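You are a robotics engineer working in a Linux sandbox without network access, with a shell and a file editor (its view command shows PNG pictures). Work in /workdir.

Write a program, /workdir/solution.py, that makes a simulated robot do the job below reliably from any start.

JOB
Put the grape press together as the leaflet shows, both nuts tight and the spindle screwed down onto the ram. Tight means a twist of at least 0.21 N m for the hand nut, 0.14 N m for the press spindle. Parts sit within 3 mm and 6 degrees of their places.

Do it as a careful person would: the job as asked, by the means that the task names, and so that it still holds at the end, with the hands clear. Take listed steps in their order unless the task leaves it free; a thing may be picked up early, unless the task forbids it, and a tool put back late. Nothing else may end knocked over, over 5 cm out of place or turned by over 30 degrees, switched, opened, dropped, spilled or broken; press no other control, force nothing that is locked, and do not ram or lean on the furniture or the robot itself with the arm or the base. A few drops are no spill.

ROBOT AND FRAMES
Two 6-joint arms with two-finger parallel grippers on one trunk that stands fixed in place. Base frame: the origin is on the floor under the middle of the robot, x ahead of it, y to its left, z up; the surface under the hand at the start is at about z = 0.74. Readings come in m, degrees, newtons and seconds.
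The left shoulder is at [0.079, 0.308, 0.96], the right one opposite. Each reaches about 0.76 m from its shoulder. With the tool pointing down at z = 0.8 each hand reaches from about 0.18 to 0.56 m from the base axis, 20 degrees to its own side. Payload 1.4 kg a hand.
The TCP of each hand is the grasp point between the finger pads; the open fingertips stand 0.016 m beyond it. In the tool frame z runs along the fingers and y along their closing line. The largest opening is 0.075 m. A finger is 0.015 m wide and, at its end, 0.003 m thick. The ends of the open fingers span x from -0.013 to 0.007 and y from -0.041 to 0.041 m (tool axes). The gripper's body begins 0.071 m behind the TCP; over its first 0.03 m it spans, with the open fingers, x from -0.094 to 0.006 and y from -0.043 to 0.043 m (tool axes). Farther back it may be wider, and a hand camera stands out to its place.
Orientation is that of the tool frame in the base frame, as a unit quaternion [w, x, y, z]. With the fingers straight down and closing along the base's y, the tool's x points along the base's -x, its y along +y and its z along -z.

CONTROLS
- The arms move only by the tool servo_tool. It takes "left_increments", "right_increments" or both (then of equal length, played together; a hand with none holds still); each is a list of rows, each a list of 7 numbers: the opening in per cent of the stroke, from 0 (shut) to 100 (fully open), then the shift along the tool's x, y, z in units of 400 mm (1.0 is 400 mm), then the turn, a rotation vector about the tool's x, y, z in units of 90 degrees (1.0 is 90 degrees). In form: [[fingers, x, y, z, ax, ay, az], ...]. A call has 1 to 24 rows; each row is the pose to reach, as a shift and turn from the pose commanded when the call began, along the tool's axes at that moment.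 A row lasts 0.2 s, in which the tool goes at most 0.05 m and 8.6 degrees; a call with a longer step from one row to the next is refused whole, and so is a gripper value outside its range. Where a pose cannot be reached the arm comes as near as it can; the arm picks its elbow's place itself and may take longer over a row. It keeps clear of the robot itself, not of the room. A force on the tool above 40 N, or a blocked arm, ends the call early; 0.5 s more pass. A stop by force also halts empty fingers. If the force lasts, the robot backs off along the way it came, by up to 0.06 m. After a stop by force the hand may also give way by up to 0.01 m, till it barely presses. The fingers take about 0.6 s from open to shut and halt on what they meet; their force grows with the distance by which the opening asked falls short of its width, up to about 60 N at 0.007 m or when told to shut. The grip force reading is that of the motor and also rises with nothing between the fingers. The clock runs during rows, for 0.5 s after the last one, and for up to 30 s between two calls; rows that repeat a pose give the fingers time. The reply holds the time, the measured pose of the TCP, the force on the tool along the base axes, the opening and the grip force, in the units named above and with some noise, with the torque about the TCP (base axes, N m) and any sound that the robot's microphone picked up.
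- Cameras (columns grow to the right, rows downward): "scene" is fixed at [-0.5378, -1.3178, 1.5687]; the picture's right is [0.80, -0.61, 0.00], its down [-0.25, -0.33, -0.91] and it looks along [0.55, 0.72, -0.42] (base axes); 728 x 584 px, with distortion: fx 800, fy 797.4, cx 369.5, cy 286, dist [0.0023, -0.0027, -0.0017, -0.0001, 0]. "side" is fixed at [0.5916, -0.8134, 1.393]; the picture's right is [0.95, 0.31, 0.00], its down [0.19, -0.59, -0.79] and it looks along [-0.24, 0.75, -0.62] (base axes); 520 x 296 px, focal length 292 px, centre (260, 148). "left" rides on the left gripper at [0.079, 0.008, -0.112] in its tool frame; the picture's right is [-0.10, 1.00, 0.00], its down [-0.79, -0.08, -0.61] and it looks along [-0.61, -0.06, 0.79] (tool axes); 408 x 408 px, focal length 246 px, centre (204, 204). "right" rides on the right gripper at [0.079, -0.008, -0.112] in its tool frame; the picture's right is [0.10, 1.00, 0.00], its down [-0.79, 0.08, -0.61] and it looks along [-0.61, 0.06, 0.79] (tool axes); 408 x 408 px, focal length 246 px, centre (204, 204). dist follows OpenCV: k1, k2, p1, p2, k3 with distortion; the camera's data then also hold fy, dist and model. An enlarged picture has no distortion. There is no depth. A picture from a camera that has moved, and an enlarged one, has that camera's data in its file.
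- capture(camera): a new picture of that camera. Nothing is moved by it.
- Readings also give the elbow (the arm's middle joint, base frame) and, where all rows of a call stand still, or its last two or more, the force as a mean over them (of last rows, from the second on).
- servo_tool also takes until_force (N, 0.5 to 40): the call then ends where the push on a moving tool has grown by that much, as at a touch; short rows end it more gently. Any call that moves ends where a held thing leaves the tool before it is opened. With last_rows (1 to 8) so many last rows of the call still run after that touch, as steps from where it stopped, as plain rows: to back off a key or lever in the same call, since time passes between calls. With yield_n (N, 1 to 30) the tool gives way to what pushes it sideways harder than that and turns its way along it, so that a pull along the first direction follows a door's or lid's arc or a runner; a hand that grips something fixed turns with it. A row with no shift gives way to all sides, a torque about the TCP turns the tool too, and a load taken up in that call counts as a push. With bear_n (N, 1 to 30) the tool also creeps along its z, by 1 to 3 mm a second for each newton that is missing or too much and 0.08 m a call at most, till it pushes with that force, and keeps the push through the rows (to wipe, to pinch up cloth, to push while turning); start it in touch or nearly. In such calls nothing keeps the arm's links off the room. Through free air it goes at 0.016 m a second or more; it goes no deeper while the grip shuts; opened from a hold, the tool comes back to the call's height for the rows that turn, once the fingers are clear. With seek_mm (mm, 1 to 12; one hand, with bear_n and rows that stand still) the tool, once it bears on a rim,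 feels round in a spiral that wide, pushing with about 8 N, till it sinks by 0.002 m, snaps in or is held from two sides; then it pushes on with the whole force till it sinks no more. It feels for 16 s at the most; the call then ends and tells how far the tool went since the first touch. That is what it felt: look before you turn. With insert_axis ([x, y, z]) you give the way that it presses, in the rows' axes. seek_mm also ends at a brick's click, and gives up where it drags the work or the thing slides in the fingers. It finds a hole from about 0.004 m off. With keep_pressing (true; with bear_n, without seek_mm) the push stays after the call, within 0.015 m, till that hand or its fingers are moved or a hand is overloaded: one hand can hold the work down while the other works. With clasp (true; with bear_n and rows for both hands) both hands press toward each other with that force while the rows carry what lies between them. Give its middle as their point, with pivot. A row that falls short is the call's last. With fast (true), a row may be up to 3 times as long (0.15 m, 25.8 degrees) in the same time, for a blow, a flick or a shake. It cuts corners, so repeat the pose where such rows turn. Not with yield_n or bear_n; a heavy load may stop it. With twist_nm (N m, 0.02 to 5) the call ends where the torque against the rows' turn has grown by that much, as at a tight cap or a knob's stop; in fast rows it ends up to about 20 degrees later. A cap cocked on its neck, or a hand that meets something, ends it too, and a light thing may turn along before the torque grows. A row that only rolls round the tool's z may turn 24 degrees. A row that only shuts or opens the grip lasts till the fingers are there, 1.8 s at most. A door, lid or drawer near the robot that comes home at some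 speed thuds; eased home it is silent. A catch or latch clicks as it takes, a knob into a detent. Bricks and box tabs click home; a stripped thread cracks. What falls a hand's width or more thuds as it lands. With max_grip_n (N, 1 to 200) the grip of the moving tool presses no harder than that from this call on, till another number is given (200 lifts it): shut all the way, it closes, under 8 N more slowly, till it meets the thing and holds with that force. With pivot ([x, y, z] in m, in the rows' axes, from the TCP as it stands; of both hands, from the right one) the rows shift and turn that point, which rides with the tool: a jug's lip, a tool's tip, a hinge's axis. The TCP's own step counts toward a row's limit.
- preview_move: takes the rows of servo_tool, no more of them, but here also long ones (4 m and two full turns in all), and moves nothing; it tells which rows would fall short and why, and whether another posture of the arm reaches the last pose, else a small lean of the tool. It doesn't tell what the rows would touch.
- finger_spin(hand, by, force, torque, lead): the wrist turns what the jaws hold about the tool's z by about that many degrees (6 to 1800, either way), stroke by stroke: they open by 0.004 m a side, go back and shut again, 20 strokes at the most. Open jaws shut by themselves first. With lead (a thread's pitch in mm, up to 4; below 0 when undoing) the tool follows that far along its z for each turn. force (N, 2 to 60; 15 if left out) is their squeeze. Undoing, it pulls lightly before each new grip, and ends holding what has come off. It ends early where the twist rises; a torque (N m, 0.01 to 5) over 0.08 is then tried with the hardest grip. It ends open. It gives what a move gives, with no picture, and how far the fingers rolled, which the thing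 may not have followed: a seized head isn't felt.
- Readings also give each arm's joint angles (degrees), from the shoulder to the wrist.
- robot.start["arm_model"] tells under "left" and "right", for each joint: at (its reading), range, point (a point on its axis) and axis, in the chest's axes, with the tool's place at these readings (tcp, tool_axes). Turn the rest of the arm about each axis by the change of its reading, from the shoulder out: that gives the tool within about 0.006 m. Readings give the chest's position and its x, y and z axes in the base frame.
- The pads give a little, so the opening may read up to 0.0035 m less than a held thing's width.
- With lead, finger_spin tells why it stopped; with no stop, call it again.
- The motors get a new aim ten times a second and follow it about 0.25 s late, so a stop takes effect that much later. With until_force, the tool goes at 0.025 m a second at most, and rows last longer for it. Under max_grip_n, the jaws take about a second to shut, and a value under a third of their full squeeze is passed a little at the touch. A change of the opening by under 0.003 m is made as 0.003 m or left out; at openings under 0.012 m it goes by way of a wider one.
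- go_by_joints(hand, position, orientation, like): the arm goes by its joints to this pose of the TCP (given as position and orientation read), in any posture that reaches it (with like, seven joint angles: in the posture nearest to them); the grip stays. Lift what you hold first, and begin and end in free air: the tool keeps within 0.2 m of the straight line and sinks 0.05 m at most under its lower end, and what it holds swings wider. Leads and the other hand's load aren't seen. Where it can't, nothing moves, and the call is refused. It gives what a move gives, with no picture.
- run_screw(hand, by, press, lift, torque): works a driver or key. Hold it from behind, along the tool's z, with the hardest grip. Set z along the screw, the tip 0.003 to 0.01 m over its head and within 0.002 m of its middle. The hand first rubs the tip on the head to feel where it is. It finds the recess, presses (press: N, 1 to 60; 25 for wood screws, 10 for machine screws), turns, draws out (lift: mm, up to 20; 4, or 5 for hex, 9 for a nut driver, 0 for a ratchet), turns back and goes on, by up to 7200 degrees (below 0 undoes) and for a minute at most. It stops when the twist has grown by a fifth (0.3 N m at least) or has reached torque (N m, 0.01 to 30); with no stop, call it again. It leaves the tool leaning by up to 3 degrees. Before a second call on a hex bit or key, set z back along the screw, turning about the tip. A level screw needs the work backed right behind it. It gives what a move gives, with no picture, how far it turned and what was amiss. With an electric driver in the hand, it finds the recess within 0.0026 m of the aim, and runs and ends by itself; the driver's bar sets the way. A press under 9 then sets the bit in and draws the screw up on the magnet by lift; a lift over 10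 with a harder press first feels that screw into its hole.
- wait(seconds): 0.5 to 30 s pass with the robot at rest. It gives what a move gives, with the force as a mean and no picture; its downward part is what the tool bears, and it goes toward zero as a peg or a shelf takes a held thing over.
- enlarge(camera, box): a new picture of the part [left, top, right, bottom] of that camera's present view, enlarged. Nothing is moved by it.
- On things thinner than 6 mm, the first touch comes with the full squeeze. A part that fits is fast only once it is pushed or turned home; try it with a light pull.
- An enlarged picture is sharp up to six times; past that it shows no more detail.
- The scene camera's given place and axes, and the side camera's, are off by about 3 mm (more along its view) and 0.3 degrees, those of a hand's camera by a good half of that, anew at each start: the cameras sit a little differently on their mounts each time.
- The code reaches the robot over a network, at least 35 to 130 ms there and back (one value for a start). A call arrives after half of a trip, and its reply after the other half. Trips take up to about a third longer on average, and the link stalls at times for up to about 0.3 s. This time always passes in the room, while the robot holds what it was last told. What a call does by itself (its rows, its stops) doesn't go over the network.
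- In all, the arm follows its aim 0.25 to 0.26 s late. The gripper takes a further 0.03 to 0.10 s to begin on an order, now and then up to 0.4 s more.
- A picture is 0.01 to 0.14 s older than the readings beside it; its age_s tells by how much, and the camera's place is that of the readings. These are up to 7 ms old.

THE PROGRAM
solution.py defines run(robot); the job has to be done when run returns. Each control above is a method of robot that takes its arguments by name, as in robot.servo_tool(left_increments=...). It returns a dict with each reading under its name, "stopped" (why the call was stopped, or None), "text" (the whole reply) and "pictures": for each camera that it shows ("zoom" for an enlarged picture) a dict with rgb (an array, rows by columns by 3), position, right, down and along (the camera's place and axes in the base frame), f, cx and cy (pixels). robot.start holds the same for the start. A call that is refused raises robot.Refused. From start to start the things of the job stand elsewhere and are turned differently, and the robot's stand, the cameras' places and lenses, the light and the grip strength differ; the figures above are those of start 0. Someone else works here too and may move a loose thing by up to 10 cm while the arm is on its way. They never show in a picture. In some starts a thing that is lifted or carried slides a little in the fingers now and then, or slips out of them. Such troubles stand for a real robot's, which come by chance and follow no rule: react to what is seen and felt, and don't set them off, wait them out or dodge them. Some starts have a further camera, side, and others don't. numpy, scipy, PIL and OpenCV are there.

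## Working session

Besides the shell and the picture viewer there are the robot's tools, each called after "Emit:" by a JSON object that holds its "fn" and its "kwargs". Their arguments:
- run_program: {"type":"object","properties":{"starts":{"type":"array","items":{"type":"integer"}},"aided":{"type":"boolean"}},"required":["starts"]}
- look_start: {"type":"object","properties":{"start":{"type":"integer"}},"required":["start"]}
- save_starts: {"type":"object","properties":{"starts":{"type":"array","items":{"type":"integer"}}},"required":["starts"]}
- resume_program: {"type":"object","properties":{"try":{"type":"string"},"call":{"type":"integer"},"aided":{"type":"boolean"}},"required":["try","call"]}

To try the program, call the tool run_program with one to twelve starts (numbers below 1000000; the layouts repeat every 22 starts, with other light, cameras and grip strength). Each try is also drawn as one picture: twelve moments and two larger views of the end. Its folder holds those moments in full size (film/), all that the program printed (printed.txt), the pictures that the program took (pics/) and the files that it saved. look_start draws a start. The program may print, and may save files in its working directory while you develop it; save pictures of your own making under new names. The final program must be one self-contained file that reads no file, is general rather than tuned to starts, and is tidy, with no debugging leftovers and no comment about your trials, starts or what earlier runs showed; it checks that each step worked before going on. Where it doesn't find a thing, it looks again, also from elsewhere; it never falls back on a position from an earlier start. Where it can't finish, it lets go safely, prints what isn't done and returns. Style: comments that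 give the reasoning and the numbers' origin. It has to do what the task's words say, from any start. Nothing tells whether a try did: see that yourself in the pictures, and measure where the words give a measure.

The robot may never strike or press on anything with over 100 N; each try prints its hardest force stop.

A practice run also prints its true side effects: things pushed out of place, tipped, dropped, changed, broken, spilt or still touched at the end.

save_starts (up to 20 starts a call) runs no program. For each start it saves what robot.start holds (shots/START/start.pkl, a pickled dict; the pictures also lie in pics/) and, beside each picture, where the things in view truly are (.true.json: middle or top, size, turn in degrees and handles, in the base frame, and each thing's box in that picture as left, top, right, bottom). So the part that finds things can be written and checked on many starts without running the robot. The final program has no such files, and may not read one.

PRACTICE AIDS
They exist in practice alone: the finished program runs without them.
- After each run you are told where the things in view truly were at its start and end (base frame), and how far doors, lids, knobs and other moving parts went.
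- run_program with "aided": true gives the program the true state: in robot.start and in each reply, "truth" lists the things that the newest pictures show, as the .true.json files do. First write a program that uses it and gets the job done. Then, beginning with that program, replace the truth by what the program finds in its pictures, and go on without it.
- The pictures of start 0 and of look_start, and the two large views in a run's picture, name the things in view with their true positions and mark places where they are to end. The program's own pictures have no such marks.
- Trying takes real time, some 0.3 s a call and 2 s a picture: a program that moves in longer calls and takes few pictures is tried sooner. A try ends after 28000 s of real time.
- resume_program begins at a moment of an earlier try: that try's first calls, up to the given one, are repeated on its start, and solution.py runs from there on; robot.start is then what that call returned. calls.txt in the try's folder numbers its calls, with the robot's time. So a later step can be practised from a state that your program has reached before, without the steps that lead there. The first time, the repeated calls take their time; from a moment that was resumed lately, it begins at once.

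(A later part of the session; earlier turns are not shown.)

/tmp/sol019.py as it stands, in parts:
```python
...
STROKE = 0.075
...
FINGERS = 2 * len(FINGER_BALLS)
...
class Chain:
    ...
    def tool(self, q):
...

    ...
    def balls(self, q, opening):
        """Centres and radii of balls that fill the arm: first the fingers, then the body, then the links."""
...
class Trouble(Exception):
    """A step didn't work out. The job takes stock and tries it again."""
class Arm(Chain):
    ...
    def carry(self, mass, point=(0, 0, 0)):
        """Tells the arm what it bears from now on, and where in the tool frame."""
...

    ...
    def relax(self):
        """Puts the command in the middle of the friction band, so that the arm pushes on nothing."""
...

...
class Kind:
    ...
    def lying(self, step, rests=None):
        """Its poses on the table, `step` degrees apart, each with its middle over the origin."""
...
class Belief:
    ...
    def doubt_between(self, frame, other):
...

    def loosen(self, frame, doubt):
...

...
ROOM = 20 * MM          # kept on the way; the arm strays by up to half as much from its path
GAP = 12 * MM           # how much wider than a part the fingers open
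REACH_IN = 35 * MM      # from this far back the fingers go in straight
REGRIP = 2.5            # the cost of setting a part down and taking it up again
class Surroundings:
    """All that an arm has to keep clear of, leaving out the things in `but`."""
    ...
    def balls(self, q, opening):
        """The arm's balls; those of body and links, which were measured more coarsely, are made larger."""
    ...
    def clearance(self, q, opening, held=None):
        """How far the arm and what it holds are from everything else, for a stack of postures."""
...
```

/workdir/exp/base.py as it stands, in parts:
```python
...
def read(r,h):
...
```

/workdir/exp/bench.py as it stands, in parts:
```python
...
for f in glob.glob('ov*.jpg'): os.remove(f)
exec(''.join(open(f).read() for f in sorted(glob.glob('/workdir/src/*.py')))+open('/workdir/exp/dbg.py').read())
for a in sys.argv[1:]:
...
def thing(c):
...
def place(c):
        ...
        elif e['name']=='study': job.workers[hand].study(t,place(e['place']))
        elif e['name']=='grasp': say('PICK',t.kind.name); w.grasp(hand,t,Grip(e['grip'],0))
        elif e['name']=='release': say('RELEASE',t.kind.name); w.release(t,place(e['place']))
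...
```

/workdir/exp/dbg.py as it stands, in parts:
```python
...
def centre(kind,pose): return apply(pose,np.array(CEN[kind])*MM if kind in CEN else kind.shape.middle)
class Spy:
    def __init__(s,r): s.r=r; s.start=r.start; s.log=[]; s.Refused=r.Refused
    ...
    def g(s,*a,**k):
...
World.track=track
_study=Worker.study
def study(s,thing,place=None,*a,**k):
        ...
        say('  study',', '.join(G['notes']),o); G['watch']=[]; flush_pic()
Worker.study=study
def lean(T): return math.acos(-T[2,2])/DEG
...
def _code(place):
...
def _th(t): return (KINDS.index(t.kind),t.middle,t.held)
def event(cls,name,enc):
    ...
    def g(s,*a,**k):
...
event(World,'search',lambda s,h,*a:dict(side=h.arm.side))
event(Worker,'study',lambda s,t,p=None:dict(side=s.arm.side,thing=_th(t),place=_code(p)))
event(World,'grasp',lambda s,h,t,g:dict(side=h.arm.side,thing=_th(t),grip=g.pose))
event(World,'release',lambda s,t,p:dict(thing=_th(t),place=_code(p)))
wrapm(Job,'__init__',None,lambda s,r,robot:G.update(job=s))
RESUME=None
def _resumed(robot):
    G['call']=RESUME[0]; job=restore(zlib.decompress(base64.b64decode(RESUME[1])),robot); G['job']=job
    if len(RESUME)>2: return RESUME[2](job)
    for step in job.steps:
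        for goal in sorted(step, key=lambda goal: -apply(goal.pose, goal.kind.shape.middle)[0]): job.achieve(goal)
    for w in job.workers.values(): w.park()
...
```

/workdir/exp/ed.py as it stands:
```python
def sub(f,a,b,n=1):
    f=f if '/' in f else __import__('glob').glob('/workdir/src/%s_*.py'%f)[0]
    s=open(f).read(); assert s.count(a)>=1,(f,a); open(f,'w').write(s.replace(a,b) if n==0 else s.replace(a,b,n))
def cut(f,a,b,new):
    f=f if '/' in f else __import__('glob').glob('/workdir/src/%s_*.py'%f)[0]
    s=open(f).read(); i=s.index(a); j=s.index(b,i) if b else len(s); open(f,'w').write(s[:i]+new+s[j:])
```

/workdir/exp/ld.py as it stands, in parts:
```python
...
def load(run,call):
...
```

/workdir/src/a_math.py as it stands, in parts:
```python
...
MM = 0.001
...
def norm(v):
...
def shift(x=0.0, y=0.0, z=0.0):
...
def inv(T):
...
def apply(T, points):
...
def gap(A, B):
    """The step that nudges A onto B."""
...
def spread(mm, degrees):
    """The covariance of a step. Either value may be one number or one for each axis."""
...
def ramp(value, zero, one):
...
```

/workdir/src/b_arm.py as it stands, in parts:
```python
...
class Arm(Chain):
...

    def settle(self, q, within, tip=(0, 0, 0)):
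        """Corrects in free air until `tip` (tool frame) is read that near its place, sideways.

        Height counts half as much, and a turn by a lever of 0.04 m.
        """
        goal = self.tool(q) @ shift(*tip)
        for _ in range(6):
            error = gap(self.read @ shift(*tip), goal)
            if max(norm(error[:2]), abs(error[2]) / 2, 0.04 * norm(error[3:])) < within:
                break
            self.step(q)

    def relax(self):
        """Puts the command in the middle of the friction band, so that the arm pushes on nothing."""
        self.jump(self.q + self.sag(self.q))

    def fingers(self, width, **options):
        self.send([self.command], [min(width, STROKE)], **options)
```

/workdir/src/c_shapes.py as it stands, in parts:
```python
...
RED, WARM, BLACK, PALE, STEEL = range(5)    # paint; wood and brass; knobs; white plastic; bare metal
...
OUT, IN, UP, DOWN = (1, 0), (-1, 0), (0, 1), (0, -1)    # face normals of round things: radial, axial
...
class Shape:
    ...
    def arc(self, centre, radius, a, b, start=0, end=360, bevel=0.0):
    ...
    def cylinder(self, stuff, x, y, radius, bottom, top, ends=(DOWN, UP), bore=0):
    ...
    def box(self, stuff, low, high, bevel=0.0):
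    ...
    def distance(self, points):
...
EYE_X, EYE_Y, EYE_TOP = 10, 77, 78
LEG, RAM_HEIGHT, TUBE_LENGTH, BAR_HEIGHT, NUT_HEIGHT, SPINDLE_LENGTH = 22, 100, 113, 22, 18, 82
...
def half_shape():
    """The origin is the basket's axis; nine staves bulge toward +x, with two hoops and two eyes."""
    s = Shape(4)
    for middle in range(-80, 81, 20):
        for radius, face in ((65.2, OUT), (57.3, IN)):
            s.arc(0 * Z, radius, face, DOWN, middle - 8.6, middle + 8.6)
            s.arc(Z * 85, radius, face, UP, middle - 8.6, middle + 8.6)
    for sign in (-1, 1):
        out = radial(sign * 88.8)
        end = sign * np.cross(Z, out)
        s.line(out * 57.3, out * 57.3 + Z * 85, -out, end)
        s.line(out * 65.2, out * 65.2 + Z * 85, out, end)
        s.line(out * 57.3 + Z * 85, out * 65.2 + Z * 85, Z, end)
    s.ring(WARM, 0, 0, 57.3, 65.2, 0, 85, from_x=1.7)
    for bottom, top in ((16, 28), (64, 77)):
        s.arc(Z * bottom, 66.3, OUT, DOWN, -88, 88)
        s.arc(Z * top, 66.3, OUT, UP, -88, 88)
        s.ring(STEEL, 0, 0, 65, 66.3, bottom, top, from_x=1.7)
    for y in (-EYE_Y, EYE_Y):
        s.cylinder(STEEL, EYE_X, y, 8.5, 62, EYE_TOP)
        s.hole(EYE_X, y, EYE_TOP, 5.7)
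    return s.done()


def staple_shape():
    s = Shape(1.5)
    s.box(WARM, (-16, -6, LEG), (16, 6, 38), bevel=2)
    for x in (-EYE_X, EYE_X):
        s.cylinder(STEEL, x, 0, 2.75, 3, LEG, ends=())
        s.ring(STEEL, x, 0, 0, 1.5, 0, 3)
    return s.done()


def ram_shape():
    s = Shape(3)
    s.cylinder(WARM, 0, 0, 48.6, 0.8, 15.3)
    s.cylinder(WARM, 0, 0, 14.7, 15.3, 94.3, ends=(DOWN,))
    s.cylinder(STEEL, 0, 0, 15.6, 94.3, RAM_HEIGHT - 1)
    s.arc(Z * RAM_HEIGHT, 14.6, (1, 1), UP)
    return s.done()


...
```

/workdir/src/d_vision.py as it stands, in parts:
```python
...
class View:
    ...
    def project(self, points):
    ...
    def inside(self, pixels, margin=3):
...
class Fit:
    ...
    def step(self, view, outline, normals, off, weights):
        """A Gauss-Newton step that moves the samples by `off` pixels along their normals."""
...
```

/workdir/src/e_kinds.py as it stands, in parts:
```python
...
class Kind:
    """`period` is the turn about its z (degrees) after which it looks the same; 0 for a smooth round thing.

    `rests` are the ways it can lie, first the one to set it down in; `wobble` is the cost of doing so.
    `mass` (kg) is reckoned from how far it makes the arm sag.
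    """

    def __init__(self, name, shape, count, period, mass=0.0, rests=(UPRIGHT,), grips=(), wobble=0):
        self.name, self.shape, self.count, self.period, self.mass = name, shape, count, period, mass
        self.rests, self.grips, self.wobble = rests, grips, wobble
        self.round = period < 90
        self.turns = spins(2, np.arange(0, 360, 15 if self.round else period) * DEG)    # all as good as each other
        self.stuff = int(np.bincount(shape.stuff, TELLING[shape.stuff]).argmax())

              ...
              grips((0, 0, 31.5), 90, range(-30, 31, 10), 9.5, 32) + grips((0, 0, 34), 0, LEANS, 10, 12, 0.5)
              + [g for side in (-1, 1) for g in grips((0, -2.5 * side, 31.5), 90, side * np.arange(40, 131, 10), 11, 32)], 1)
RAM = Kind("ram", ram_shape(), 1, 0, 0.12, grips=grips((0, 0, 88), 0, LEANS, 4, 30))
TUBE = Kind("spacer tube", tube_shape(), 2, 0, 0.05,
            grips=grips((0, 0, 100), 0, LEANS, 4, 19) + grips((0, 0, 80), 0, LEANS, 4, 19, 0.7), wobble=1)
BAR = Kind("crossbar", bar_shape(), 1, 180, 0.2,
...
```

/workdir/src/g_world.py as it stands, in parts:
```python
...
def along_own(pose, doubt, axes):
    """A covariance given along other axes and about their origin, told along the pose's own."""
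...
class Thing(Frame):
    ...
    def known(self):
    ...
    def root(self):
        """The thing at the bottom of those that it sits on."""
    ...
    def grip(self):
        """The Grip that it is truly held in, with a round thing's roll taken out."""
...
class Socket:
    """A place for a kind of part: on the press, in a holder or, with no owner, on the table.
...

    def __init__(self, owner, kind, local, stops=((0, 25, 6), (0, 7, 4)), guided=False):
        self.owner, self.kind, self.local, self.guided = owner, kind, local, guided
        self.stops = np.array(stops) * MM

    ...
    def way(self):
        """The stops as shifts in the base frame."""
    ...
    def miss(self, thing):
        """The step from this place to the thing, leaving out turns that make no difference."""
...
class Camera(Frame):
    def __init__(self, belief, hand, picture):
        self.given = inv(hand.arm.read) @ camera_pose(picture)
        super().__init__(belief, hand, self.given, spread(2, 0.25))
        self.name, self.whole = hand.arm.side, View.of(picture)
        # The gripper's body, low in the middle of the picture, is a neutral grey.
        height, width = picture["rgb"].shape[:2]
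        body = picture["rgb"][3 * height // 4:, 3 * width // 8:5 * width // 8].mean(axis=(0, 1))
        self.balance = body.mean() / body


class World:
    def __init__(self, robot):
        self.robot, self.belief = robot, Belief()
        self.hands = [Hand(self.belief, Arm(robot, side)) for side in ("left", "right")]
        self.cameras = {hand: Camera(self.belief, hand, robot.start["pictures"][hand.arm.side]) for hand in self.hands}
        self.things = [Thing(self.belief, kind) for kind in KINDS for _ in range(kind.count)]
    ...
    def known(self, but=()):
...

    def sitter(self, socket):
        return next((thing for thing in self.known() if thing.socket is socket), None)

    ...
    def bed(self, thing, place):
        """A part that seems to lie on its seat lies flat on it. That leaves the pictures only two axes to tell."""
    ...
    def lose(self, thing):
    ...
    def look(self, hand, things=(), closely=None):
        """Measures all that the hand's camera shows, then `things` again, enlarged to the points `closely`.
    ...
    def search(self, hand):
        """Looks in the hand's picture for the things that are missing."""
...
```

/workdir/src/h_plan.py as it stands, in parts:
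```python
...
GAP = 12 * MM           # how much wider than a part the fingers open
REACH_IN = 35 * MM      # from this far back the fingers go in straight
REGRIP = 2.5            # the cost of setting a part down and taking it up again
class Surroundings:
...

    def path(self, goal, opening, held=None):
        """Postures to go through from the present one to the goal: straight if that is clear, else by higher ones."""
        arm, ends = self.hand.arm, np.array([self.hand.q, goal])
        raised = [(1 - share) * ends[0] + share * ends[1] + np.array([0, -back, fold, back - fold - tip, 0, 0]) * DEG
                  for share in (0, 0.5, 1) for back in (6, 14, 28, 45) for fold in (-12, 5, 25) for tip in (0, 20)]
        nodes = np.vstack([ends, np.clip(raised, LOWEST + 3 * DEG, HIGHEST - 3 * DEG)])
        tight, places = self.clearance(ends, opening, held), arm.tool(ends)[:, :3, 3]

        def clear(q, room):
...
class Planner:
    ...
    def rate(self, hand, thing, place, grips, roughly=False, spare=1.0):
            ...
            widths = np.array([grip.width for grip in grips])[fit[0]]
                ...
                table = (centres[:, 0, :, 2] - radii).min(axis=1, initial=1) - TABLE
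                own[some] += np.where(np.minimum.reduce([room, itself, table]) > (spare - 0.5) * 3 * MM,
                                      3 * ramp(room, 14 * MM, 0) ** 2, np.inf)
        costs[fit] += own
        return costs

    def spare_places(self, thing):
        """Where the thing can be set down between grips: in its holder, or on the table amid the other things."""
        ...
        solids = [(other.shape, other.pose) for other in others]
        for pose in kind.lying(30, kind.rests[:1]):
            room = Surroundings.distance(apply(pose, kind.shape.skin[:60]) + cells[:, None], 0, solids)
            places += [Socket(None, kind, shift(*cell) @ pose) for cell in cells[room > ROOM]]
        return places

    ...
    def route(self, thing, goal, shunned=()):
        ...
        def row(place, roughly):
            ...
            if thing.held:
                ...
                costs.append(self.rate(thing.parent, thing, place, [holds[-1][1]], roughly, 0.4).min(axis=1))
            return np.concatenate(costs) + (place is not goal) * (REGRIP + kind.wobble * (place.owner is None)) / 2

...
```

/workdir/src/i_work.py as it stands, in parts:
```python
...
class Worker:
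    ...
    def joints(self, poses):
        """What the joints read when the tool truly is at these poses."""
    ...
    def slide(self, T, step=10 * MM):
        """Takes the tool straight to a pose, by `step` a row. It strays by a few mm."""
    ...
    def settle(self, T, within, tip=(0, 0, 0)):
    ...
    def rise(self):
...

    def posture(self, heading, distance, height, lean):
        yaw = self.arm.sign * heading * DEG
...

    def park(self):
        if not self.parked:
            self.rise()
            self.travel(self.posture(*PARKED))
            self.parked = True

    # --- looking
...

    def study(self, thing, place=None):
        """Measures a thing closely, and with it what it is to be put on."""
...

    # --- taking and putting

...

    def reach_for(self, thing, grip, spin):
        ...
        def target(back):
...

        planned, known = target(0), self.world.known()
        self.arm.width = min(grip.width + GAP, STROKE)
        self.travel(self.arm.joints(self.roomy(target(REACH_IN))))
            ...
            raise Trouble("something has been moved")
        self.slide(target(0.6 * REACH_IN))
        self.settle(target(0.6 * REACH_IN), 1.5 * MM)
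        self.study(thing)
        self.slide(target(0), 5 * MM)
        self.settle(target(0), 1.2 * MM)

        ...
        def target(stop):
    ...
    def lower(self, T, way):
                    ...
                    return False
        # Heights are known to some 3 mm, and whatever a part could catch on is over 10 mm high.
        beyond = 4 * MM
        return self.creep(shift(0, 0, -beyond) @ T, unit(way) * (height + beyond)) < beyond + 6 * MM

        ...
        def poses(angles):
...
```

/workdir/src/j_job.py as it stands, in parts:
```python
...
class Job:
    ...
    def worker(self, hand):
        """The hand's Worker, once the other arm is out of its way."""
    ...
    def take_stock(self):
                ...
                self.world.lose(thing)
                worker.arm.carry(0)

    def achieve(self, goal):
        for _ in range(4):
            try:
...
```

```bash
cd /workdir && cat > exp/errs.py <<'P'
import sys,re,numpy as np,collections
for f in sys.argv[1:]:
    E=collections.defaultdict(list); kind=None
    for l in open(f):
        m=re.search(r'study (.*) miss.* err\[(.*?)\]',l)
        if m:
            names=[n for n in re.findall(r'(\w+) (?:ok|no|GONE)',m[1])]; k=[n for n in names if n!='pan' and n!='cros']
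            E[k[0] if k else names[0] if names else '?'].append([float(x) for x in m[2].split()])
    print(f.split('/')[-2],' '.join('%s n%d m%s rms%.1f max%.1f;'%(k,len(e),np.round(np.mean(e,0),1),np.sqrt((np.array(e)[:,:2]**2).sum(1).mean()),np.hypot(*np.array(e)[:,:2].T).max()) for k,e in E.items()))
P
python3 exp/errs.py runs/020_start0/say.txt /tmp/b_020_start0/say.txt runs/020_start6/say.txt /tmp/b_020_start6/say.txt; grep -E "tube" /tmp/b_020_start0/say.txt | grep -v -E "missing|miss\(" | cut -c1-150
cat > exp/res.py <<'P'
import pickle,glob,sys,numpy as np,collections
np.set_printoptions(precision=1,suppress=True,linewidth=200)
R=[r for f in glob.glob('/tmp/res_*.pkl') for r in pickle.load(open(f,'rb'))]
for name in sys.argv[1:]:
    D=collections.defaultdict(list)
    for n,e,p,J,off,cl,out in R:
        if name in n:
            for k in np.unique(e):
                m=e==k; D[k].append(np.c_[p[m],J[m],off[m],cl[m],out[m]])
    for k in sorted(D):
        a=np.vstack(D[k]); p,J,off,cl,out=a[:,:3],a[:,3:6],a[:,6],a[:,7],a[:,8:]
        if len(D[k])<6: continue
        o=out*[1,1,0]; o/=np.maximum(np.linalg.norm(o,axis=1,keepdims=True),1e-9)
        if not o.any(): o=p*[1,1,0]; o=o-(o.mean(0) if np.ptp(p[:,0])<.03 else 0); o/=np.linalg.norm(o,axis=1,keepdims=True)
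        A=np.c_[(J*o).sum(1),J[:,2]]*1e-3; x=np.zeros(2)
        for _ in range(5):
            w=cl/(1+((off-A@x)/1)**2); x=np.linalg.solve(A.T@(A*w[:,None])+np.eye(2)*30,A.T@(w*off))
        print(name,k,'views',len(D[k]),'r %.1f z %.1f-%.1f'%(np.hypot(p[:,0],p[:,1]).mean()*1e3,p[:,2].min()*1e3,p[:,2].max()*1e3),'clear %.2f'%(cl>.3).mean(),'dout %.2f dz %.2f'%tuple(x),'mad %.2f'%np.median(abs(off-A@x)[cl>.3]/np.linalg.norm(J[cl>.3],axis=1)*1e3) if (cl>.3).any() else '')
P
python3 exp/res.py ram tube
```

```text
020_start0 dish n6 m[-0.5 -0.  -1.3] rms0.7 max1.3; half n14 m[ 0.5 -0.  -0.6] rms1.1 max2.4; stap n8 m[ 0.3  1.5 -1.4] rms2.3 max3.8; ram n12 m[ 0.2 -1.4  0.5] rms2.0 max3.7; tube n8 m[-0.4  0.5 -0.6] rms0.8 max1.3;
b_020_start0 dish n6 m[-0.4  0.  -1.6] rms0.6 max1.0; half n14 m[ 0.3 -0.  -0.7] rms1.0 max2.0; stap n8 m[ 0.2  1.5 -1.2] rms2.1 max3.4; ram n12 m[ 0.2 -1.5  0.7] rms2.1 max3.2; tube n8 m[-0.3  0.6 -0.6] rms0.8 max1.3;
020_start6 dish n5 m[-0.1 -0.1 -1. ] rms0.5 max0.7; half n21 m[ 0.7 -0.1 -0.5] rms1.2 max1.8; stap n4 m[ 1.4  0.5 -0.3] rms1.7 max2.3;
b_020_start6 dish n5 m[-0.2 -0.2 -1. ] rms0.5 max0.8; half n21 m[ 0.6 -0.2 -0.2] rms1.2 max2.1; stap n4 m[ 1.2  0.6 -0.2] rms1.6 max2.0;
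[14]   confirm spacer tube False 0.70/0.74/0.96 z 0.51/0.96 [632. 174. 797.] tilt 0 [ 252.4 -229.6  -15.4] 
[14]   confirm spacer tube False 1.00/0.69/0.90 z 0.39/0.90 [171. 188. 797.] tilt 0 [-139.4 -217.2  -15.3] 
[22]   confirm spacer tube False 0.60/0.70/0.96 z 0.43/0.96 [490. -80. 796.] tilt 0 [ 109.5 -483.6  -15.5] 
[22]   confirm spacer tube False 0.73/0.68/0.97 z 0.28/0.96 [ 563. -257.  797.] tilt 0 [ 182.6 -661.   -15.3] 
[25]   confirm spacer tube False 0.66/0.71/0.96 z 0.25/0.97 [ 218. -409.  797.] tilt 0 [ -92.  -813.7  -15.4] 
[25]   confirm spacer tube False 0.73/0.67/0.97 z 0.31/0.97 [ 230. -537.  796.] tilt 0 [ -79.9 -941.7  -15.5] 
[29]   confirm spacer tube False 1.00/0.70/0.85 z 0.40/0.78 [518. 254. 796.] tilt 0 [ 138.2 -150.5  -15.6] 
[34]   confirm spacer tube False 1.00/0.72/0.91 z 0.57/0.90 [420. 403. 796.] tilt 0 [ 40.2  -0.9 -15.6] 
[35]   confirm spacer tube True 0.52/0.72/0.85 z 0.93/0.87 [372. 408. 813.] tilt 1 [-7.9  3.6  0.8] 
[40]   confirm spacer tube True 0.93/0.88/0.94 z 0.90/0.94 [303. 408. 813.] tilt 1 [-7.3  3.1  0.8] 
[429]   study tube ok 0.88/0.66/0.96 d0.1, z:tube ok 0.84/0.65/0.96 d0.1 tilt0
[432]   study tube ok 0.98/0.85/0.96 d0.2, z:tube ok 1.00/0.83/0.96 d0.1 tilt0
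[435]   study tube ok 0.93/0.84/0.96 d0.2, z:tube ok 0.93/0.87/0.96 d0.1 tilt0
[438] PICK spacer tube
[444]   study tube no 0.95/0.69/0.95 d0.0, z:tube no 0.86/0.65/0.96 d0.0, tube ok 0.86/0.68/0.96 d1.6, z:tube ok 0.79/0.84/0.96 d0.8 tilt1
[467] RELEASE spacer tube
[477]   study tube ok 0.97/0.65/0.96 d0.1, z:tube ok 0.92/0.72/0.96 d0.2 tilt0
[481]   study tube ok 0.92/0.80/0.97 d0.5, z:tube ok 1.00/0.82/0.97 d0.2 tilt0
[483] PICK spacer tube
[487]   study tube ok 0.80/0.77/0.97 d0.1, z:tube ok 0.80/0.78/0.97 d0.2 tilt2
ram 0 views 12 r 48.6 z 2.3-13.9 clear 1.00 dout 0.06 dz 0.00 mad 0.39
ram 1 views 11 r 48.6 z 2.3-13.9 clear 1.00 dout -0.04 dz 0.00 mad 0.12
ram 2 views 36 r 48.6 z 0.8-0.8 clear 0.77 dout -0.37 dz -0.17 mad 0.43
ram 3 views 64 r 48.6 z 15.3-15.3 clear 0.98 dout -0.07 dz -0.12 mad 0.17
ram 4 views 60 r 14.7 z 16.8-89.7 clear 0.97 dout 0.22 dz 0.00 mad 0.20
ram 5 views 55 r 14.7 z 16.8-92.8 clear 0.97 dout 0.18 dz 0.00 mad 0.17
ram 7 views 21 r 15.6 z 95.5-97.8 clear 0.98 dout 0.19 dz 0.00 mad 0.11
ram 8 views 27 r 15.6 z 95.5-97.8 clear 0.94 dout 0.10 dz 0.00 mad 0.16
ram 9 views 54 r 15.6 z 94.3-94.3 clear 0.95 dout 0.06 dz -0.14 mad 0.13
ram 10 views 54 r 15.6 z 99.0-99.0 clear 0.97 dout 0.38 dz 0.07 mad 0.20
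ram 11 views 54 r 14.6 z 100.0-100.0 clear 0.94 dout 0.09 dz 0.14 mad 0.14
tube 0 views 48 r 9.5 z 1.0-112.0 clear 0.81 dout 0.05 dz -0.00 mad 0.09
tube 1 views 48 r 9.5 z 1.0-112.0 clear 0.88 dout 0.05 dz -0.00 mad 0.09
tube 2 views 35 r 9.5 z 0.0-0.0 clear 0.86 dout 0.02 dz 0.08 mad 0.10
tube 3 views 46 r 9.5 z 113.0-113.0 clear 0.90 dout 0.03 dz -0.05 mad 0.15
tube 4 views 45 r 6.7 z 113.0-113.0 clear 0.95 dout 0.01 dz 0.07 mad 0.13
```

```bash
cd /workdir && python3 exp/res.py staple | cut -c8-; python3 exp/res.py half | cut -c13- | awk '$1>=30 || $1<4'; python3 exp/res.py pan | cut -c5-
```

```text
0 views 25 r 9.7 z 23.0-24.0 clear 0.99 dout -0.15 dz -0.12 mad 0.09
1 views 99 r 9.0 z 36.1-38.0 clear 0.99 dout 0.01 dz -0.09 mad 0.15
2 views 85 r 8.8 z 22.0-23.9 clear 0.99 dout 0.03 dz 0.07 mad 0.12
3 views 37 r 9.4 z 36.0-38.0 clear 1.00 dout -0.05 dz -0.09 mad 0.11
4 views 34 r 15.7 z 22.0-24.0 clear 1.00 dout -0.09 dz 0.04 mad 0.10
5 views 21 r 15.9 z 22.1-23.6 clear 0.98 dout 0.01 dz 0.13 mad 0.14
6 views 44 r 15.8 z 36.1-38.0 clear 0.95 dout -0.01 dz -0.10 mad 0.22
7 views 72 r 15.6 z 36.1-38.0 clear 0.99 dout 0.02 dz -0.14 mad 0.16
8 views 32 r 16.2 z 24.8-35.2 clear 1.00 dout -0.05 dz 0.00 mad 0.10
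9 views 63 r 16.1 z 24.8-35.2 clear 0.99 dout -0.05 dz 0.00 mad 0.11
10 views 28 r 16.2 z 24.8-35.2 clear 1.00 dout -0.10 dz -0.00 mad 0.14
11 views 64 r 16.4 z 24.8-35.2 clear 0.99 dout -0.08 dz 0.00 mad 0.14
12 views 77 r 8.4 z 3.7-21.3 clear 0.98 dout 0.12 dz -0.00 mad 0.13
13 views 74 r 11.9 z 3.7-21.3 clear 0.97 dout -0.06 dz -0.00 mad 0.09
14 views 72 r 12.1 z 3.7-21.3 clear 0.97 dout -0.06 dz 0.00 mad 0.09
15 views 72 r 8.0 z 3.7-21.3 clear 0.99 dout 0.06 dz -0.00 mad 0.10
 41 r 65.2 z 0.0-0.0 clear 0.99 dout -0.06 dz -0.07 mad 0.05
 171 r 65.2 z 85.0-85.0 clear 0.96 dout -0.01 dz 0.01 mad 0.17
 198 r 57.3 z 85.0-85.0 clear 0.98 dout 0.06 dz -0.06 mad 0.11
 168 r 65.2 z 85.0-85.0 clear 1.00 dout 0.01 dz -0.06 mad 0.19
 194 r 57.3 z 85.0-85.0 clear 0.98 dout -0.02 dz -0.05 mad 0.15
 139 r 65.2 z 85.0-85.0 clear 0.99 dout 0.01 dz -0.12 mad 0.14
s 6 r 57.3 z 0.0-0.0 clear 1.00 dout 0.02 dz 0.01 mad 0.13
s 166 r 57.3 z 85.0-85.0 clear 0.97 dout -0.01 dz -0.04 mad 0.18
s 49 r 65.2 z 0.0-0.0 clear 0.98 dout -0.01 dz 0.10 mad 0.16
s 184 r 65.2 z 85.0-85.0 clear 0.97 dout 0.00 dz -0.16 mad 0.16
s 6 r 57.3 z 0.0-0.0 clear 1.00 dout -0.00 dz 0.02 mad 0.25
s 157 r 57.3 z 85.0-85.0 clear 0.97 dout -0.01 dz -0.02 mad 0.16
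s 60 r 65.2 z 0.0-0.0 clear 1.00 dout -0.06 dz -0.10 mad 0.15
s 174 r 65.2 z 85.0-85.0 clear 0.96 dout -0.05 dz -0.05 mad 0.16
s 185 r 57.3 z 85.0-85.0 clear 0.96 dout 0.01 dz -0.03 mad 0.16
s 103 r 65.2 z 0.0-0.0 clear 0.99 dout -0.06 dz 0.00 mad 0.11
s 184 r 65.2 z 85.0-85.0 clear 0.95 dout -0.08 dz 0.06 mad 0.17
s 15 r 57.3 z 0.0-0.0 clear 1.00 dout 0.02 dz -0.06 mad 0.13
s 207 r 57.3 z 85.0-85.0 clear 0.99 dout 0.02 dz 0.04 mad 0.14
s 78 r 65.2 z 0.0-0.0 clear 1.00 dout -0.05 dz 0.06 mad 0.08
s 209 r 65.2 z 85.0-85.0 clear 0.97 dout -0.09 dz -0.01 mad 0.15
s 14 r 57.3 z 0.0-0.0 clear 1.00 dout 0.03 dz -0.05 mad 0.07
s 212 r 57.3 z 85.0-85.0 clear 1.00 dout -0.01 dz 0.02 mad 0.10
s 62 r 65.2 z 0.0-0.0 clear 1.00 dout -0.04 dz 0.05 mad 0.06
s 246 r 65.2 z 85.0-85.0 clear 0.98 dout -0.05 dz -0.12 mad 0.16
s 12 r 57.3 z 0.0-0.0 clear 1.00 dout 0.03 dz -0.04 mad 0.06
s 232 r 57.3 z 85.0-85.0 clear 0.98 dout -0.01 dz -0.02 mad 0.10
s 33 r 65.2 z 0.0-0.0 clear 1.00 dout 0.04 dz -0.06 mad 0.11
s 207 r 65.2 z 85.0-85.0 clear 0.99 dout 0.07 dz -0.09 mad 0.19
s 15 r 57.3 z 0.0-0.0 clear 1.00 dout -0.05 dz 0.03 mad 0.10
s 205 r 57.3 z 85.0-85.0 clear 0.99 dout -0.00 dz -0.08 mad 0.11
s 190 r 57.3 z 2.0-83.0 clear 0.99 dout -0.15 dz 0.00 mad 0.20
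s 86 r 65.2 z 2.0-83.0 clear 0.96 dout -0.03 dz 0.00 mad 0.24
s 160 r 61.2 z 85.0-85.0 clear 0.97 dout -0.08 dz 0.12 mad 0.15
s 134 r 57.3 z 2.0-83.0 clear 0.97 dout -0.02 dz -0.00 mad 0.26
s 139 r 65.2 z 2.0-83.0 clear 0.96 dout -0.11 dz -0.00 mad 0.21
s 190 r 61.3 z 85.0-85.0 clear 0.97 dout -0.13 dz -0.05 mad 0.19
s 181 r 66.3 z 16.0-16.0 clear 0.97 dout 0.09 dz -0.26 mad 0.12
s 207 r 66.3 z 28.0-28.0 clear 0.93 dout 0.06 dz 0.77 mad 0.10
s 197 r 66.3 z 64.0-64.0 clear 0.97 dout 0.03 dz -0.16 mad 0.08
s 232 r 66.3 z 77.0-77.0 clear 0.97 dout 0.01 dz 0.03 mad 0.10
s 86 r 77.3 z 64.0-76.0 clear 0.84 dout -0.04 dz 0.00 mad 0.24
s 95 r 78.9 z 64.0-76.0 clear 0.93 dout 0.07 dz 0.00 mad 0.23
s 93 r 81.0 z 62.0-62.0 clear 0.89 dout -0.08 dz -0.25 mad 0.17
s 175 r 78.7 z 78.0-78.0 clear 0.84 dout 0.15 dz 0.09 mad 0.23
s 124 r 78.0 z 78.0-78.0 clear 0.91 dout 0.09 dz 0.21 mad 0.24
s 149 r 77.5 z 64.0-76.0 clear 0.86 dout 0.16 dz -0.00 mad 0.20
s 123 r 78.4 z 64.0-76.0 clear 0.77 dout 0.06 dz 0.00 mad 0.25
s 133 r 81.8 z 62.0-62.0 clear 0.95 dout 0.11 dz -0.05 mad 0.14
s 218 r 78.5 z 78.0-78.0 clear 0.87 dout 0.14 dz 0.01 mad 0.26
s 148 r 78.0 z 78.0-78.0 clear 0.90 dout 0.08 dz 0.11 mad 0.20
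0 views 40 r 114.3 z 2.0-6.8 clear 0.95 dout -0.14 dz 0.08 mad 0.16
1 views 28 r 112.6 z 6.9-9.9 clear 0.88 dout 0.08 dz 0.29 mad 0.18
3 views 126 r 115.8 z 8.4-11.6 clear 0.98 dout 0.07 dz 0.02 mad 0.17
4 views 25 r 132.3 z 3.3-6.6 clear 0.96 dout -0.35 dz -0.06 mad 0.22
5 views 6 r 132.7 z 2.8-6.8 clear 1.00 dout -0.10 dz 0.17 mad 0.18
6 views 89 r 129.9 z 7.0-11.8 clear 0.97 dout -0.15 dz 0.40 mad 0.23
7 views 65 r 128.3 z 6.9-11.4 clear 0.99 dout 0.19 dz 0.06 mad 0.27
8 views 18 r 149.4 z 6.8-6.9 clear 1.00 dout 0.01 dz 0.00 mad 0.32
9 views 23 r 149.4 z 6.8-6.9 clear 1.00 dout -0.18 dz -0.00 mad 0.19
10 views 20 r 148.9 z 6.8-6.9 clear 1.00 dout -0.02 dz -0.00 mad 0.14
12 views 147 r 74.0 z 23.6-23.6 clear 0.88 dout 0.05 dz -0.05 mad 0.22
13 views 105 r 74.0 z 11.8-11.8 clear 0.94 dout 0.07 dz 0.36 mad 0.19
14 views 134 r 68.0 z 23.6-23.6 clear 0.98 dout -0.11 dz 0.05 mad 0.19
15 views 107 r 68.0 z 11.8-11.8 clear 0.97 dout -0.06 dz 0.14 mad 0.20
16 views 116 r 103.1 z 13.5-146.3 clear 0.95 dout 0.04 dz -0.00 mad 0.20
17 views 119 r 96.9 z 13.5-146.3 clear 0.94 dout -0.13 dz -0.00 mad 0.24
18 views 69 r 99.7 z 148.0-148.0 clear 0.86 dout -0.30 dz -0.07 mad 0.27
19 views 62 r 102.7 z 149.8-167.2 clear 0.85 dout 0.10 dz -0.00 mad 0.23
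20 views 57 r 97.2 z 149.8-167.2 clear 0.92 dout -0.00 dz -0.00 mad 0.20
21 views 48 r 100.1 z 170.0-170.0 clear 0.94 dout 0.00 dz -0.13 mad 0.24
22 views 13 r 118.6 z 11.8-11.8 clear 0.88 dout 0.09 dz -0.19 mad 0.39
23 views 13 r 118.6 z 23.6-23.6 clear 0.88 dout 0.18 dz 0.03 mad 0.46
24 views 20 r 74.9 z 11.8-11.8 clear 0.91 dout 0.35 dz -0.04 mad 0.18
25 views 45 r 74.9 z 23.6-23.6 clear 0.94 dout 0.41 dz 0.15 mad 0.27
26 views 23 r 85.6 z 11.8-11.8 clear 0.94 dout -0.21 dz 0.25 mad 0.28
27 views 14 r 96.2 z 11.8-11.8 clear 0.88 dout -0.00 dz 0.13 mad 0.57
28 views 42 r 91.8 z 23.6-23.6 clear 0.85 dout 0.09 dz -0.11 mad 0.40
29 views 43 r 91.4 z 23.6-23.6 clear 0.77 dout 0.14 dz -0.07 mad 0.43
30 views 13 r 118.8 z 13.8-21.6 clear 0.97 dout 0.03 dz 0.00 mad 0.25
31 views 27 r 75.3 z 13.8-21.6 clear 0.95 dout 0.05 dz 0.00 mad 0.31
32 views 13 r 118.4 z 13.8-21.6 clear 0.87 dout 0.14 dz 0.00 mad 0.42
33 views 32 r 74.6 z 13.8-21.6 clear 0.94 dout 0.13 dz 0.00 mad 0.26
34 views 95 r 97.3 z 13.5-146.3 clear 0.96 dout -0.17 dz -0.00 mad 0.19
35 views 92 r 102.7 z 13.5-146.3 clear 0.95 dout 0.07 dz -0.00 mad 0.29
36 views 49 r 99.3 z 148.0-148.0 clear 0.85 dout -0.23 dz -0.11 mad 0.41
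37 views 49 r 97.8 z 149.8-167.2 clear 0.90 dout -0.18 dz -0.00 mad 0.22
38 views 43 r 102.2 z 149.8-167.2 clear 0.89 dout -0.05 dz 0.00 mad 0.27
39 views 43 r 100.0 z 170.0-170.0 clear 0.93 dout 0.02 dz -0.23 mad 0.26
40 views 14 r 118.6 z 11.8-11.8 clear 0.86 dout -0.03 dz -0.05 mad 0.61
41 views 14 r 118.6 z 23.6-23.6 clear 0.86 dout 0.18 dz -0.10 mad 0.29
43 views 40 r 74.9 z 23.6-23.6 clear 0.82 dout 0.28 dz -0.01 mad 0.41
44 views 32 r 87.1 z 11.8-11.8 clear 0.89 dout -0.37 dz 0.21 mad 0.36
45 views 8 r 100.6 z 11.8-11.8 clear 0.90 dout -0.09 dz -0.12 mad 0.36
46 views 44 r 91.5 z 23.6-23.6 clear 0.93 dout 0.14 dz -0.41 mad 0.53
47 views 43 r 92.3 z 23.6-23.6 clear 0.72 dout -0.19 dz -0.09 mad 0.40
48 views 14 r 118.4 z 13.8-21.6 clear 0.81 dout 0.06 dz 0.00 mad 0.50
49 views 15 r 74.6 z 13.8-21.6 clear 0.92 dout -0.16 dz 0.00 mad 0.33
50 views 14 r 118.8 z 13.8-21.6 clear 0.86 dout 0.09 dz 0.00 mad 0.22
51 views 21 r 75.3 z 13.8-21.6 clear 0.72 dout 0.05 dz -0.00 mad 0.57
```

```bash
cd /workdir && python3 - <<'P'
exec(open('/workdir/exp/ed.py').read())
sub('c','((16, 28), (64, 77))','((15.8, 28.8), (63.9, 76.9))')
sub('c','s.cylinder(STEEL, EYE_X, y, 8.5, 62, EYE_TOP)','s.cylinder(STEEL, EYE_X, y, 8.6, 62, EYE_TOP)')
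sub('c','s.box(WARM, (-16, -6, LEG), (16, 6, 38), bevel=2)','s.box(WARM, (-15.9, -5.9, LEG), (15.9, 5.9, 37.9), bevel=2.2)')
sub('c','x, 0, 2.75, 3, LEG','x, 0, 2.65, 3, LEG')
sub('c','''    s.cylinder(WARM, 0, 0, 48.6, 0.8, 15.3)
    s.cylinder(WARM, 0, 0, 14.7, 15.3, 94.3, ends=(DOWN,))
    s.cylinder(STEEL, 0, 0, 15.6, 94.3, RAM_HEIGHT - 1)
    s.arc(Z * RAM_HEIGHT, 14.6, (1, 1), UP)''','''    s.cylinder(WARM, 0, 0, 48.6, 0.8, 15.1)
    s.cylinder(WARM, 0, 0, 15, 15.1, 94, ends=(DOWN,))
    s.cylinder(STEEL, 0, 0, 16, 94, RAM_HEIGHT - 1)
    s.arc(Z * RAM_HEIGHT, 15, (1, 1), UP)''')
sub('c','11.8','12',0)

# --- arm
cut('b','    def settle(self, q, within','    def relax(','''    def settle(self, q, within, tip=(0, 0, 0)):
        """Corrects in free air until `tip` (tool frame) is read that near its place, sideways.

        Height counts half as much, and a turn by a lever of 0.04 m.
        """
        goal, learnt, sizes = self.tool(q) @ shift(*tip), self.band.copy(), []
        for _ in range(6):
            error = gap(self.read @ shift(*tip), goal)
            sizes.append(max(norm(error[:2]), abs(error[2]) / 2, 0.04 * norm(error[3:])))
            if sizes[-1] < within:
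                break
            if len(sizes) > 2 and sizes[-1] > max(4 * MM, 0.7 * sizes[-3]):
                self.band = learnt
                raise Trouble(f"something holds the {self.side} arm up")
            self.step(q)

''')

# --- kinds
sub('e','''    `rests` are the ways it can lie, first the one to set it down in; `wobble` is the cost of doing so.
''','''    `rests` are the ways it can lie. It may be set down in the first few, at the costs given in `wobbles`.
''')
sub('e','grips=(), wobble=0):','grips=(), wobbles=(0,)):')
sub('e','self.rests, self.grips, self.wobble = rests, grips, wobble','self.rests, self.grips, self.wobbles = rests, grips, wobbles')
sub('e','side * np.arange(40, 131, 10), 11, 32)], 1)','side * np.arange(40, 131, 10), 11, 32)],\n              wobbles=(7, 0.5))')
sub('e','19, 0.7), wobble=1)','19, 0.7), wobbles=(1,))')

# --- world
sub('g','''    def __init__(self, owner, kind, local, stops=((0, 25, 6), (0, 7, 4)), guided=False):
        self.owner, self.kind, self.local, self.guided = owner, kind, local, guided
''','''    def __init__(self, owner, kind, local, stops=((0, 25, 6), (0, 6, 2.5)), guided=False, wobble=0):
        self.owner, self.kind, self.local, self.guided, self.wobble = owner, kind, local, guided, wobble
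''')
sub('g','''        self.balance = body.mean() / body
''','''        self.balance = body.mean() / body

    def shows(self, tools, points):
        """The share of the points that lie in the picture's upper half, clear of the gripper, for a stack of tool poses."""
        seen_at = np.linalg.inv(tools @ self.local)[..., :3, :] @ np.c_[points, np.ones(len(points))].T
        pixels = self.whole.project(seen_at.swapaxes(-1, -2))
        return (self.whole.inside(pixels) & (pixels[..., 1] < self.whole.centre[1])).mean(axis=-1)
''')
sub('g','''    def sitter(self, socket):''','''    def doubt(self, frame, other):
        """How far off the one may be, sideways, as seen from the other."""
        return math.sqrt(np.linalg.eigvalsh(self.belief.doubt_between(frame, other)[:3, :3])[-1])

    def sitter(self, socket):''')

# --- planner
sub('h','REACH_IN = 35 * MM ','REACH_IN = 32 * MM ')
sub('h','''                own[some] += np.where(np.minimum.reduce([room, itself, table]) > (spare - 0.5) * 3 * MM,
                                      3 * ramp(room, 14 * MM, 0) ** 2, np.inf)
''','''                own[some] += np.where(np.minimum.reduce([room, itself, table]) > (spare - 0.5) * 3 * MM,
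                                      3 * ramp(room, 14 * MM, 0) ** 2 + 2 * ramp(itself, 4.5 * MM, 1.5 * MM), np.inf)
            if place.owner:
                landmarks = apply(place.owner.root.pose, place.owner.root.shape.skin[:60])
                own += 2 * ramp(self.world.cameras[hand].shows(shift(*place.way[-1]) @ tools[fit], landmarks), 0.15, 0)
''')
cut('h','        for pose in kind.lying(30, kind.rests[:1]):','        return places','''        for rest, wobble in zip(kind.rests, kind.wobbles):
            for pose in kind.lying(30, [rest]):
                room = Surroundings.distance(apply(pose, kind.shape.skin[:60]) + cells[:, None], 0, solids)
                places += [Socket(None, kind, shift(*cell) @ pose, wobble=wobble) for cell in cells[room > ROOM]]
''')
sub('h','(REGRIP + kind.wobble * (place.owner is None)) / 2','(REGRIP + place.wobble) / 2')
sub('h','''    def path(self, goal''','''    def opening(self, tool, width):
        """The opening that gives the fingers the most room on their way in to a pose."""
        q = self.hand.arm.joints(np.array([tool @ shift(0, 0, -back) for back in np.linspace(0, REACH_IN, 5)]))
        openings = np.minimum(width + GAP * np.array([0.7, 1, 1.3, 1.6, 2]), STROKE)
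        rooms = [self.distance(*(part[..., :FINGERS, :] if part.ndim > 1 else part[:FINGERS] for part in self.balls(q, opening)),
                               self.solids).min() - opening / 20 for opening in openings]
        return openings[np.argmax(rooms)]

    def path(self, goal''')

# --- worker
cut('i','    def study(self, thing','    # --- taking and putting','''    def glance(self, thing, place=None, margin=0.012):
        """Measures a thing closely, and with it what it is to be put on. True if the thing was seen."""
        points = apply(thing.pose, thing.shape.skin)
        base = [other for other in self.world.known([thing]) if place and place.owner and other.root is place.owner.root]
        if place and place.guided:
            points = np.vstack([points, points - Z * 0.02])
        return thing in self.world.look(self.hand, base + [thing], np.vstack([points + margin, points - margin]))

    def study(self, thing, place=None):
        """A glance that has to show where the thing is."""
        world = self.world
        seen = self.glance(thing, place)
        if not seen and thing.held:
            # It may have swung about the line between the pads.
            world.belief.loosen(thing, along_own(thing.pose, spread((4, 1, 4), (3, 12, 3)), self.hand.pose))
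            seen = self.glance(thing, place, 0.025)
        if not seen:
            if thing.known and not thing.held:
                world.lose(thing)
            raise Trouble(f"the {thing.kind.name} isn't seen where it should be")
        # Its place may be out of the picture, as long as other things there tell where it is.
        if place and place.owner and not (place.owner.known and world.doubt(thing, place.owner) < 4 * MM):
            raise Trouble(f"the {place.owner.kind.name} isn't seen where it should be")

''')
sub('i','''        self.slide(target(0.6 * REACH_IN))
        self.settle(target(0.6 * REACH_IN), 1.5 * MM)
        self.study(thing)
''','''        self.slide(target(REACH_IN))
        self.settle(target(REACH_IN), 1.5 * MM)
        self.study(thing)
        self.settle(target(REACH_IN), 2 * MM)
''')
sub('i','self.arm.width = min(grip.width + GAP, STROKE)','self.arm.width = Surroundings(self.world, self.hand).opening(planned, grip.width)')
sub('i','''        self.rise()
        self.study(thing)

    def let_go''','''        self.rise()
        self.glance(thing)

    def let_go''')
sub('i','''        # Heights are known to some 3 mm, and whatever a part could catch on is over 10 mm high.
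        beyond = 4 * MM
''','''        # Pushed farther than this, the soft wrist would slide the part aside. Whatever it could catch on is over 10 mm high.
        beyond = 1 * MM
''')
sub('i','''    def posture(self''','''    def retreat(self):
        """Gets the hand out of wherever a step has failed."""
        self.arm.relax()
        if not self.held and Surroundings(self.world, self.hand).clearance(self.hand.q[None], self.arm.opening)[0] < ROOM / 2:
            self.slide(self.hand.pose @ shift(0, 0, -REACH_IN), 7 * MM)
        self.rise()

    def posture(self''')
sub('j','''                worker.arm.carry(0)
''','''                worker.arm.carry(0)
            if not worker.parked:
                worker.retreat()
''')
sub('exp/dbg.py','_study=Worker.study','_study=Worker.glance'); sub('exp/dbg.py','Worker.study=study','Worker.glance=study')
sub('exp/dbg.py',"event(Worker,'study',lambda s,t,p=None:dict(side=s.arm.side,thing=_th(t),place=_code(p)))","event(Worker,'study',lambda s,t,p=None:dict(side=s.arm.side,thing=_th(t),place=_code(p)))\nevent(Worker,'glance',lambda s,t,p=None,m=0:dict(side=s.arm.side,thing=_th(t),place=_code(p)))\nevent(World,'bed',lambda s,t,p:dict(thing=_th(t),place=_code(p)))")
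sub('exp/bench.py',"        elif e['name']=='grasp'","        elif e['name']=='glance': job.workers[hand].glance(t,place(e['place']))\n        elif e['name']=='bed': w.bed(t,place(e['place']))\n        elif e['name']=='grasp'")
sub('exp/dbg.py',"    if len(RESUME)>2:","    for s in job.world.sockets+[g for st in job.steps for g in st]+[g.start for st in job.steps for g in st if hasattr(g,'start')]: s.__dict__.setdefault('wobble',0)\n    if len(RESUME)>2:")
P
cat exp/t_plan.py | head -70
```

```text
exec(open('/workdir/exp/t_det.py').read().split('class Fake')[0])
def truth(s):
    T={}
    for k in (s,s+22):
        for f in glob.glob(f'/workdir/shots/{k}/pics/*.true.json'):
            for x in json.load(open(f))['things']:
                if not any(t['name']==x['name'] and norm(np.subtract(t['centre'],x['centre']))<.02 for t in T.values()): T[len(T)]=x
    return list(T.values())
def pose_of(t):
    kind=NAMES[t['name']]; c=np.array(CEN[kind])*MM if kind in CEN else kind.shape.middle
    rest=min(kind.rests,key=lambda r:abs(math.acos(np.clip(r[2,2],-1,1))/DEG-t['tilt']))
    P=turn(Z*t['yaw']*DEG)@rest
    d=np.array(t['centre'])-apply(P,c); d[2]=TABLE
    return shift(*d)@P
class R: pass
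def world_of(s):
    r=R(); r.start=pickle.load(open(f'/workdir/shots/{s}/start.pkl','rb')); w=World(r)
    park=np.array([50,-14.46,107.1,77.36,0,0])*DEG
    for h in w.hands: h.arm.q=park*[h.arm.sign,1,1,1,1,1]
    T=sorted(truth(s),key=lambda t:KINDS.index(NAMES[t['name']]))
    for t in T:
        kind=NAMES[t['name']]; th=next(x for x in w.all(kind) if not x.known); P=pose_of(t); so=None
        if 45<t['tilt']<120:
            V=[(View.of(p),camera_pose(p)) for k in (s,s+22) for c,p in pickle.load(open(f'/workdir/shots/{k}/start.pkl','rb'))['pictures'].items() if c in('side','scene')]
            def sc(Q): return sum((lambda e,c:(e+c).max())(*scan(v,kind.shape,inv(C)@Q,3)) for v,C in V)
            P=max((pose_of(dict(t,yaw=y)) for y in range(0,360,6)),key=sc)
        if kind is TUBE:
            P[2,3]=TABLE+.016
            if w.one(TUBE_STAND).known: so=min(w.racks[:2],key=lambda r:norm(r.pose[:3,3]-P[:3,3]))
        w.suppose(th,P,so); th.found=True
    if not w.one(LEAFLET).known:
        p=w.one(PAN).pose[:3,3]; H=w.one(HOLDER)
    return w
if __name__=='__main__':
  for s in map(int,sys.argv[1:]):
    w=world_of(s); pl=Planner(w); out=[]; t0=time.time(); pan=w.one(PAN)
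    for step in leaflet_steps(w):
        for goal in step:
            goal=getattr(goal,"start",goal)
            th=next(t for t in w.all(goal.kind) if t.root is not pan); o=''
            if not th.known: out.append('?'); continue
            try:
                for leg in range(4):
                    hand,g,place,c=pl.route(th,goal); lean=math.atan2(-(inv(placed(0,0,0,0))@g.pose)[:3,0]@Z,-g.pose[2,2])/DEG
                    o+='%s%d%s'%(hand.arm.side[0],round(lean),'/%.1f'%c if not leg else '')+(' ' if place is goal else 'r>' if place.owner else '>')
                    w.suppose(th,place.pose,place if place.owner else None)
                    if place is goal: break
            except Trouble as e: o+='FAIL '; w.suppose(th,goal.pose,goal)
            out.append(goal.kind.name.split()[-1][:3].upper()+':'+o)
    print(s,'%.0fs'%(time.time()-t0),''.join(out),flush=True)
```

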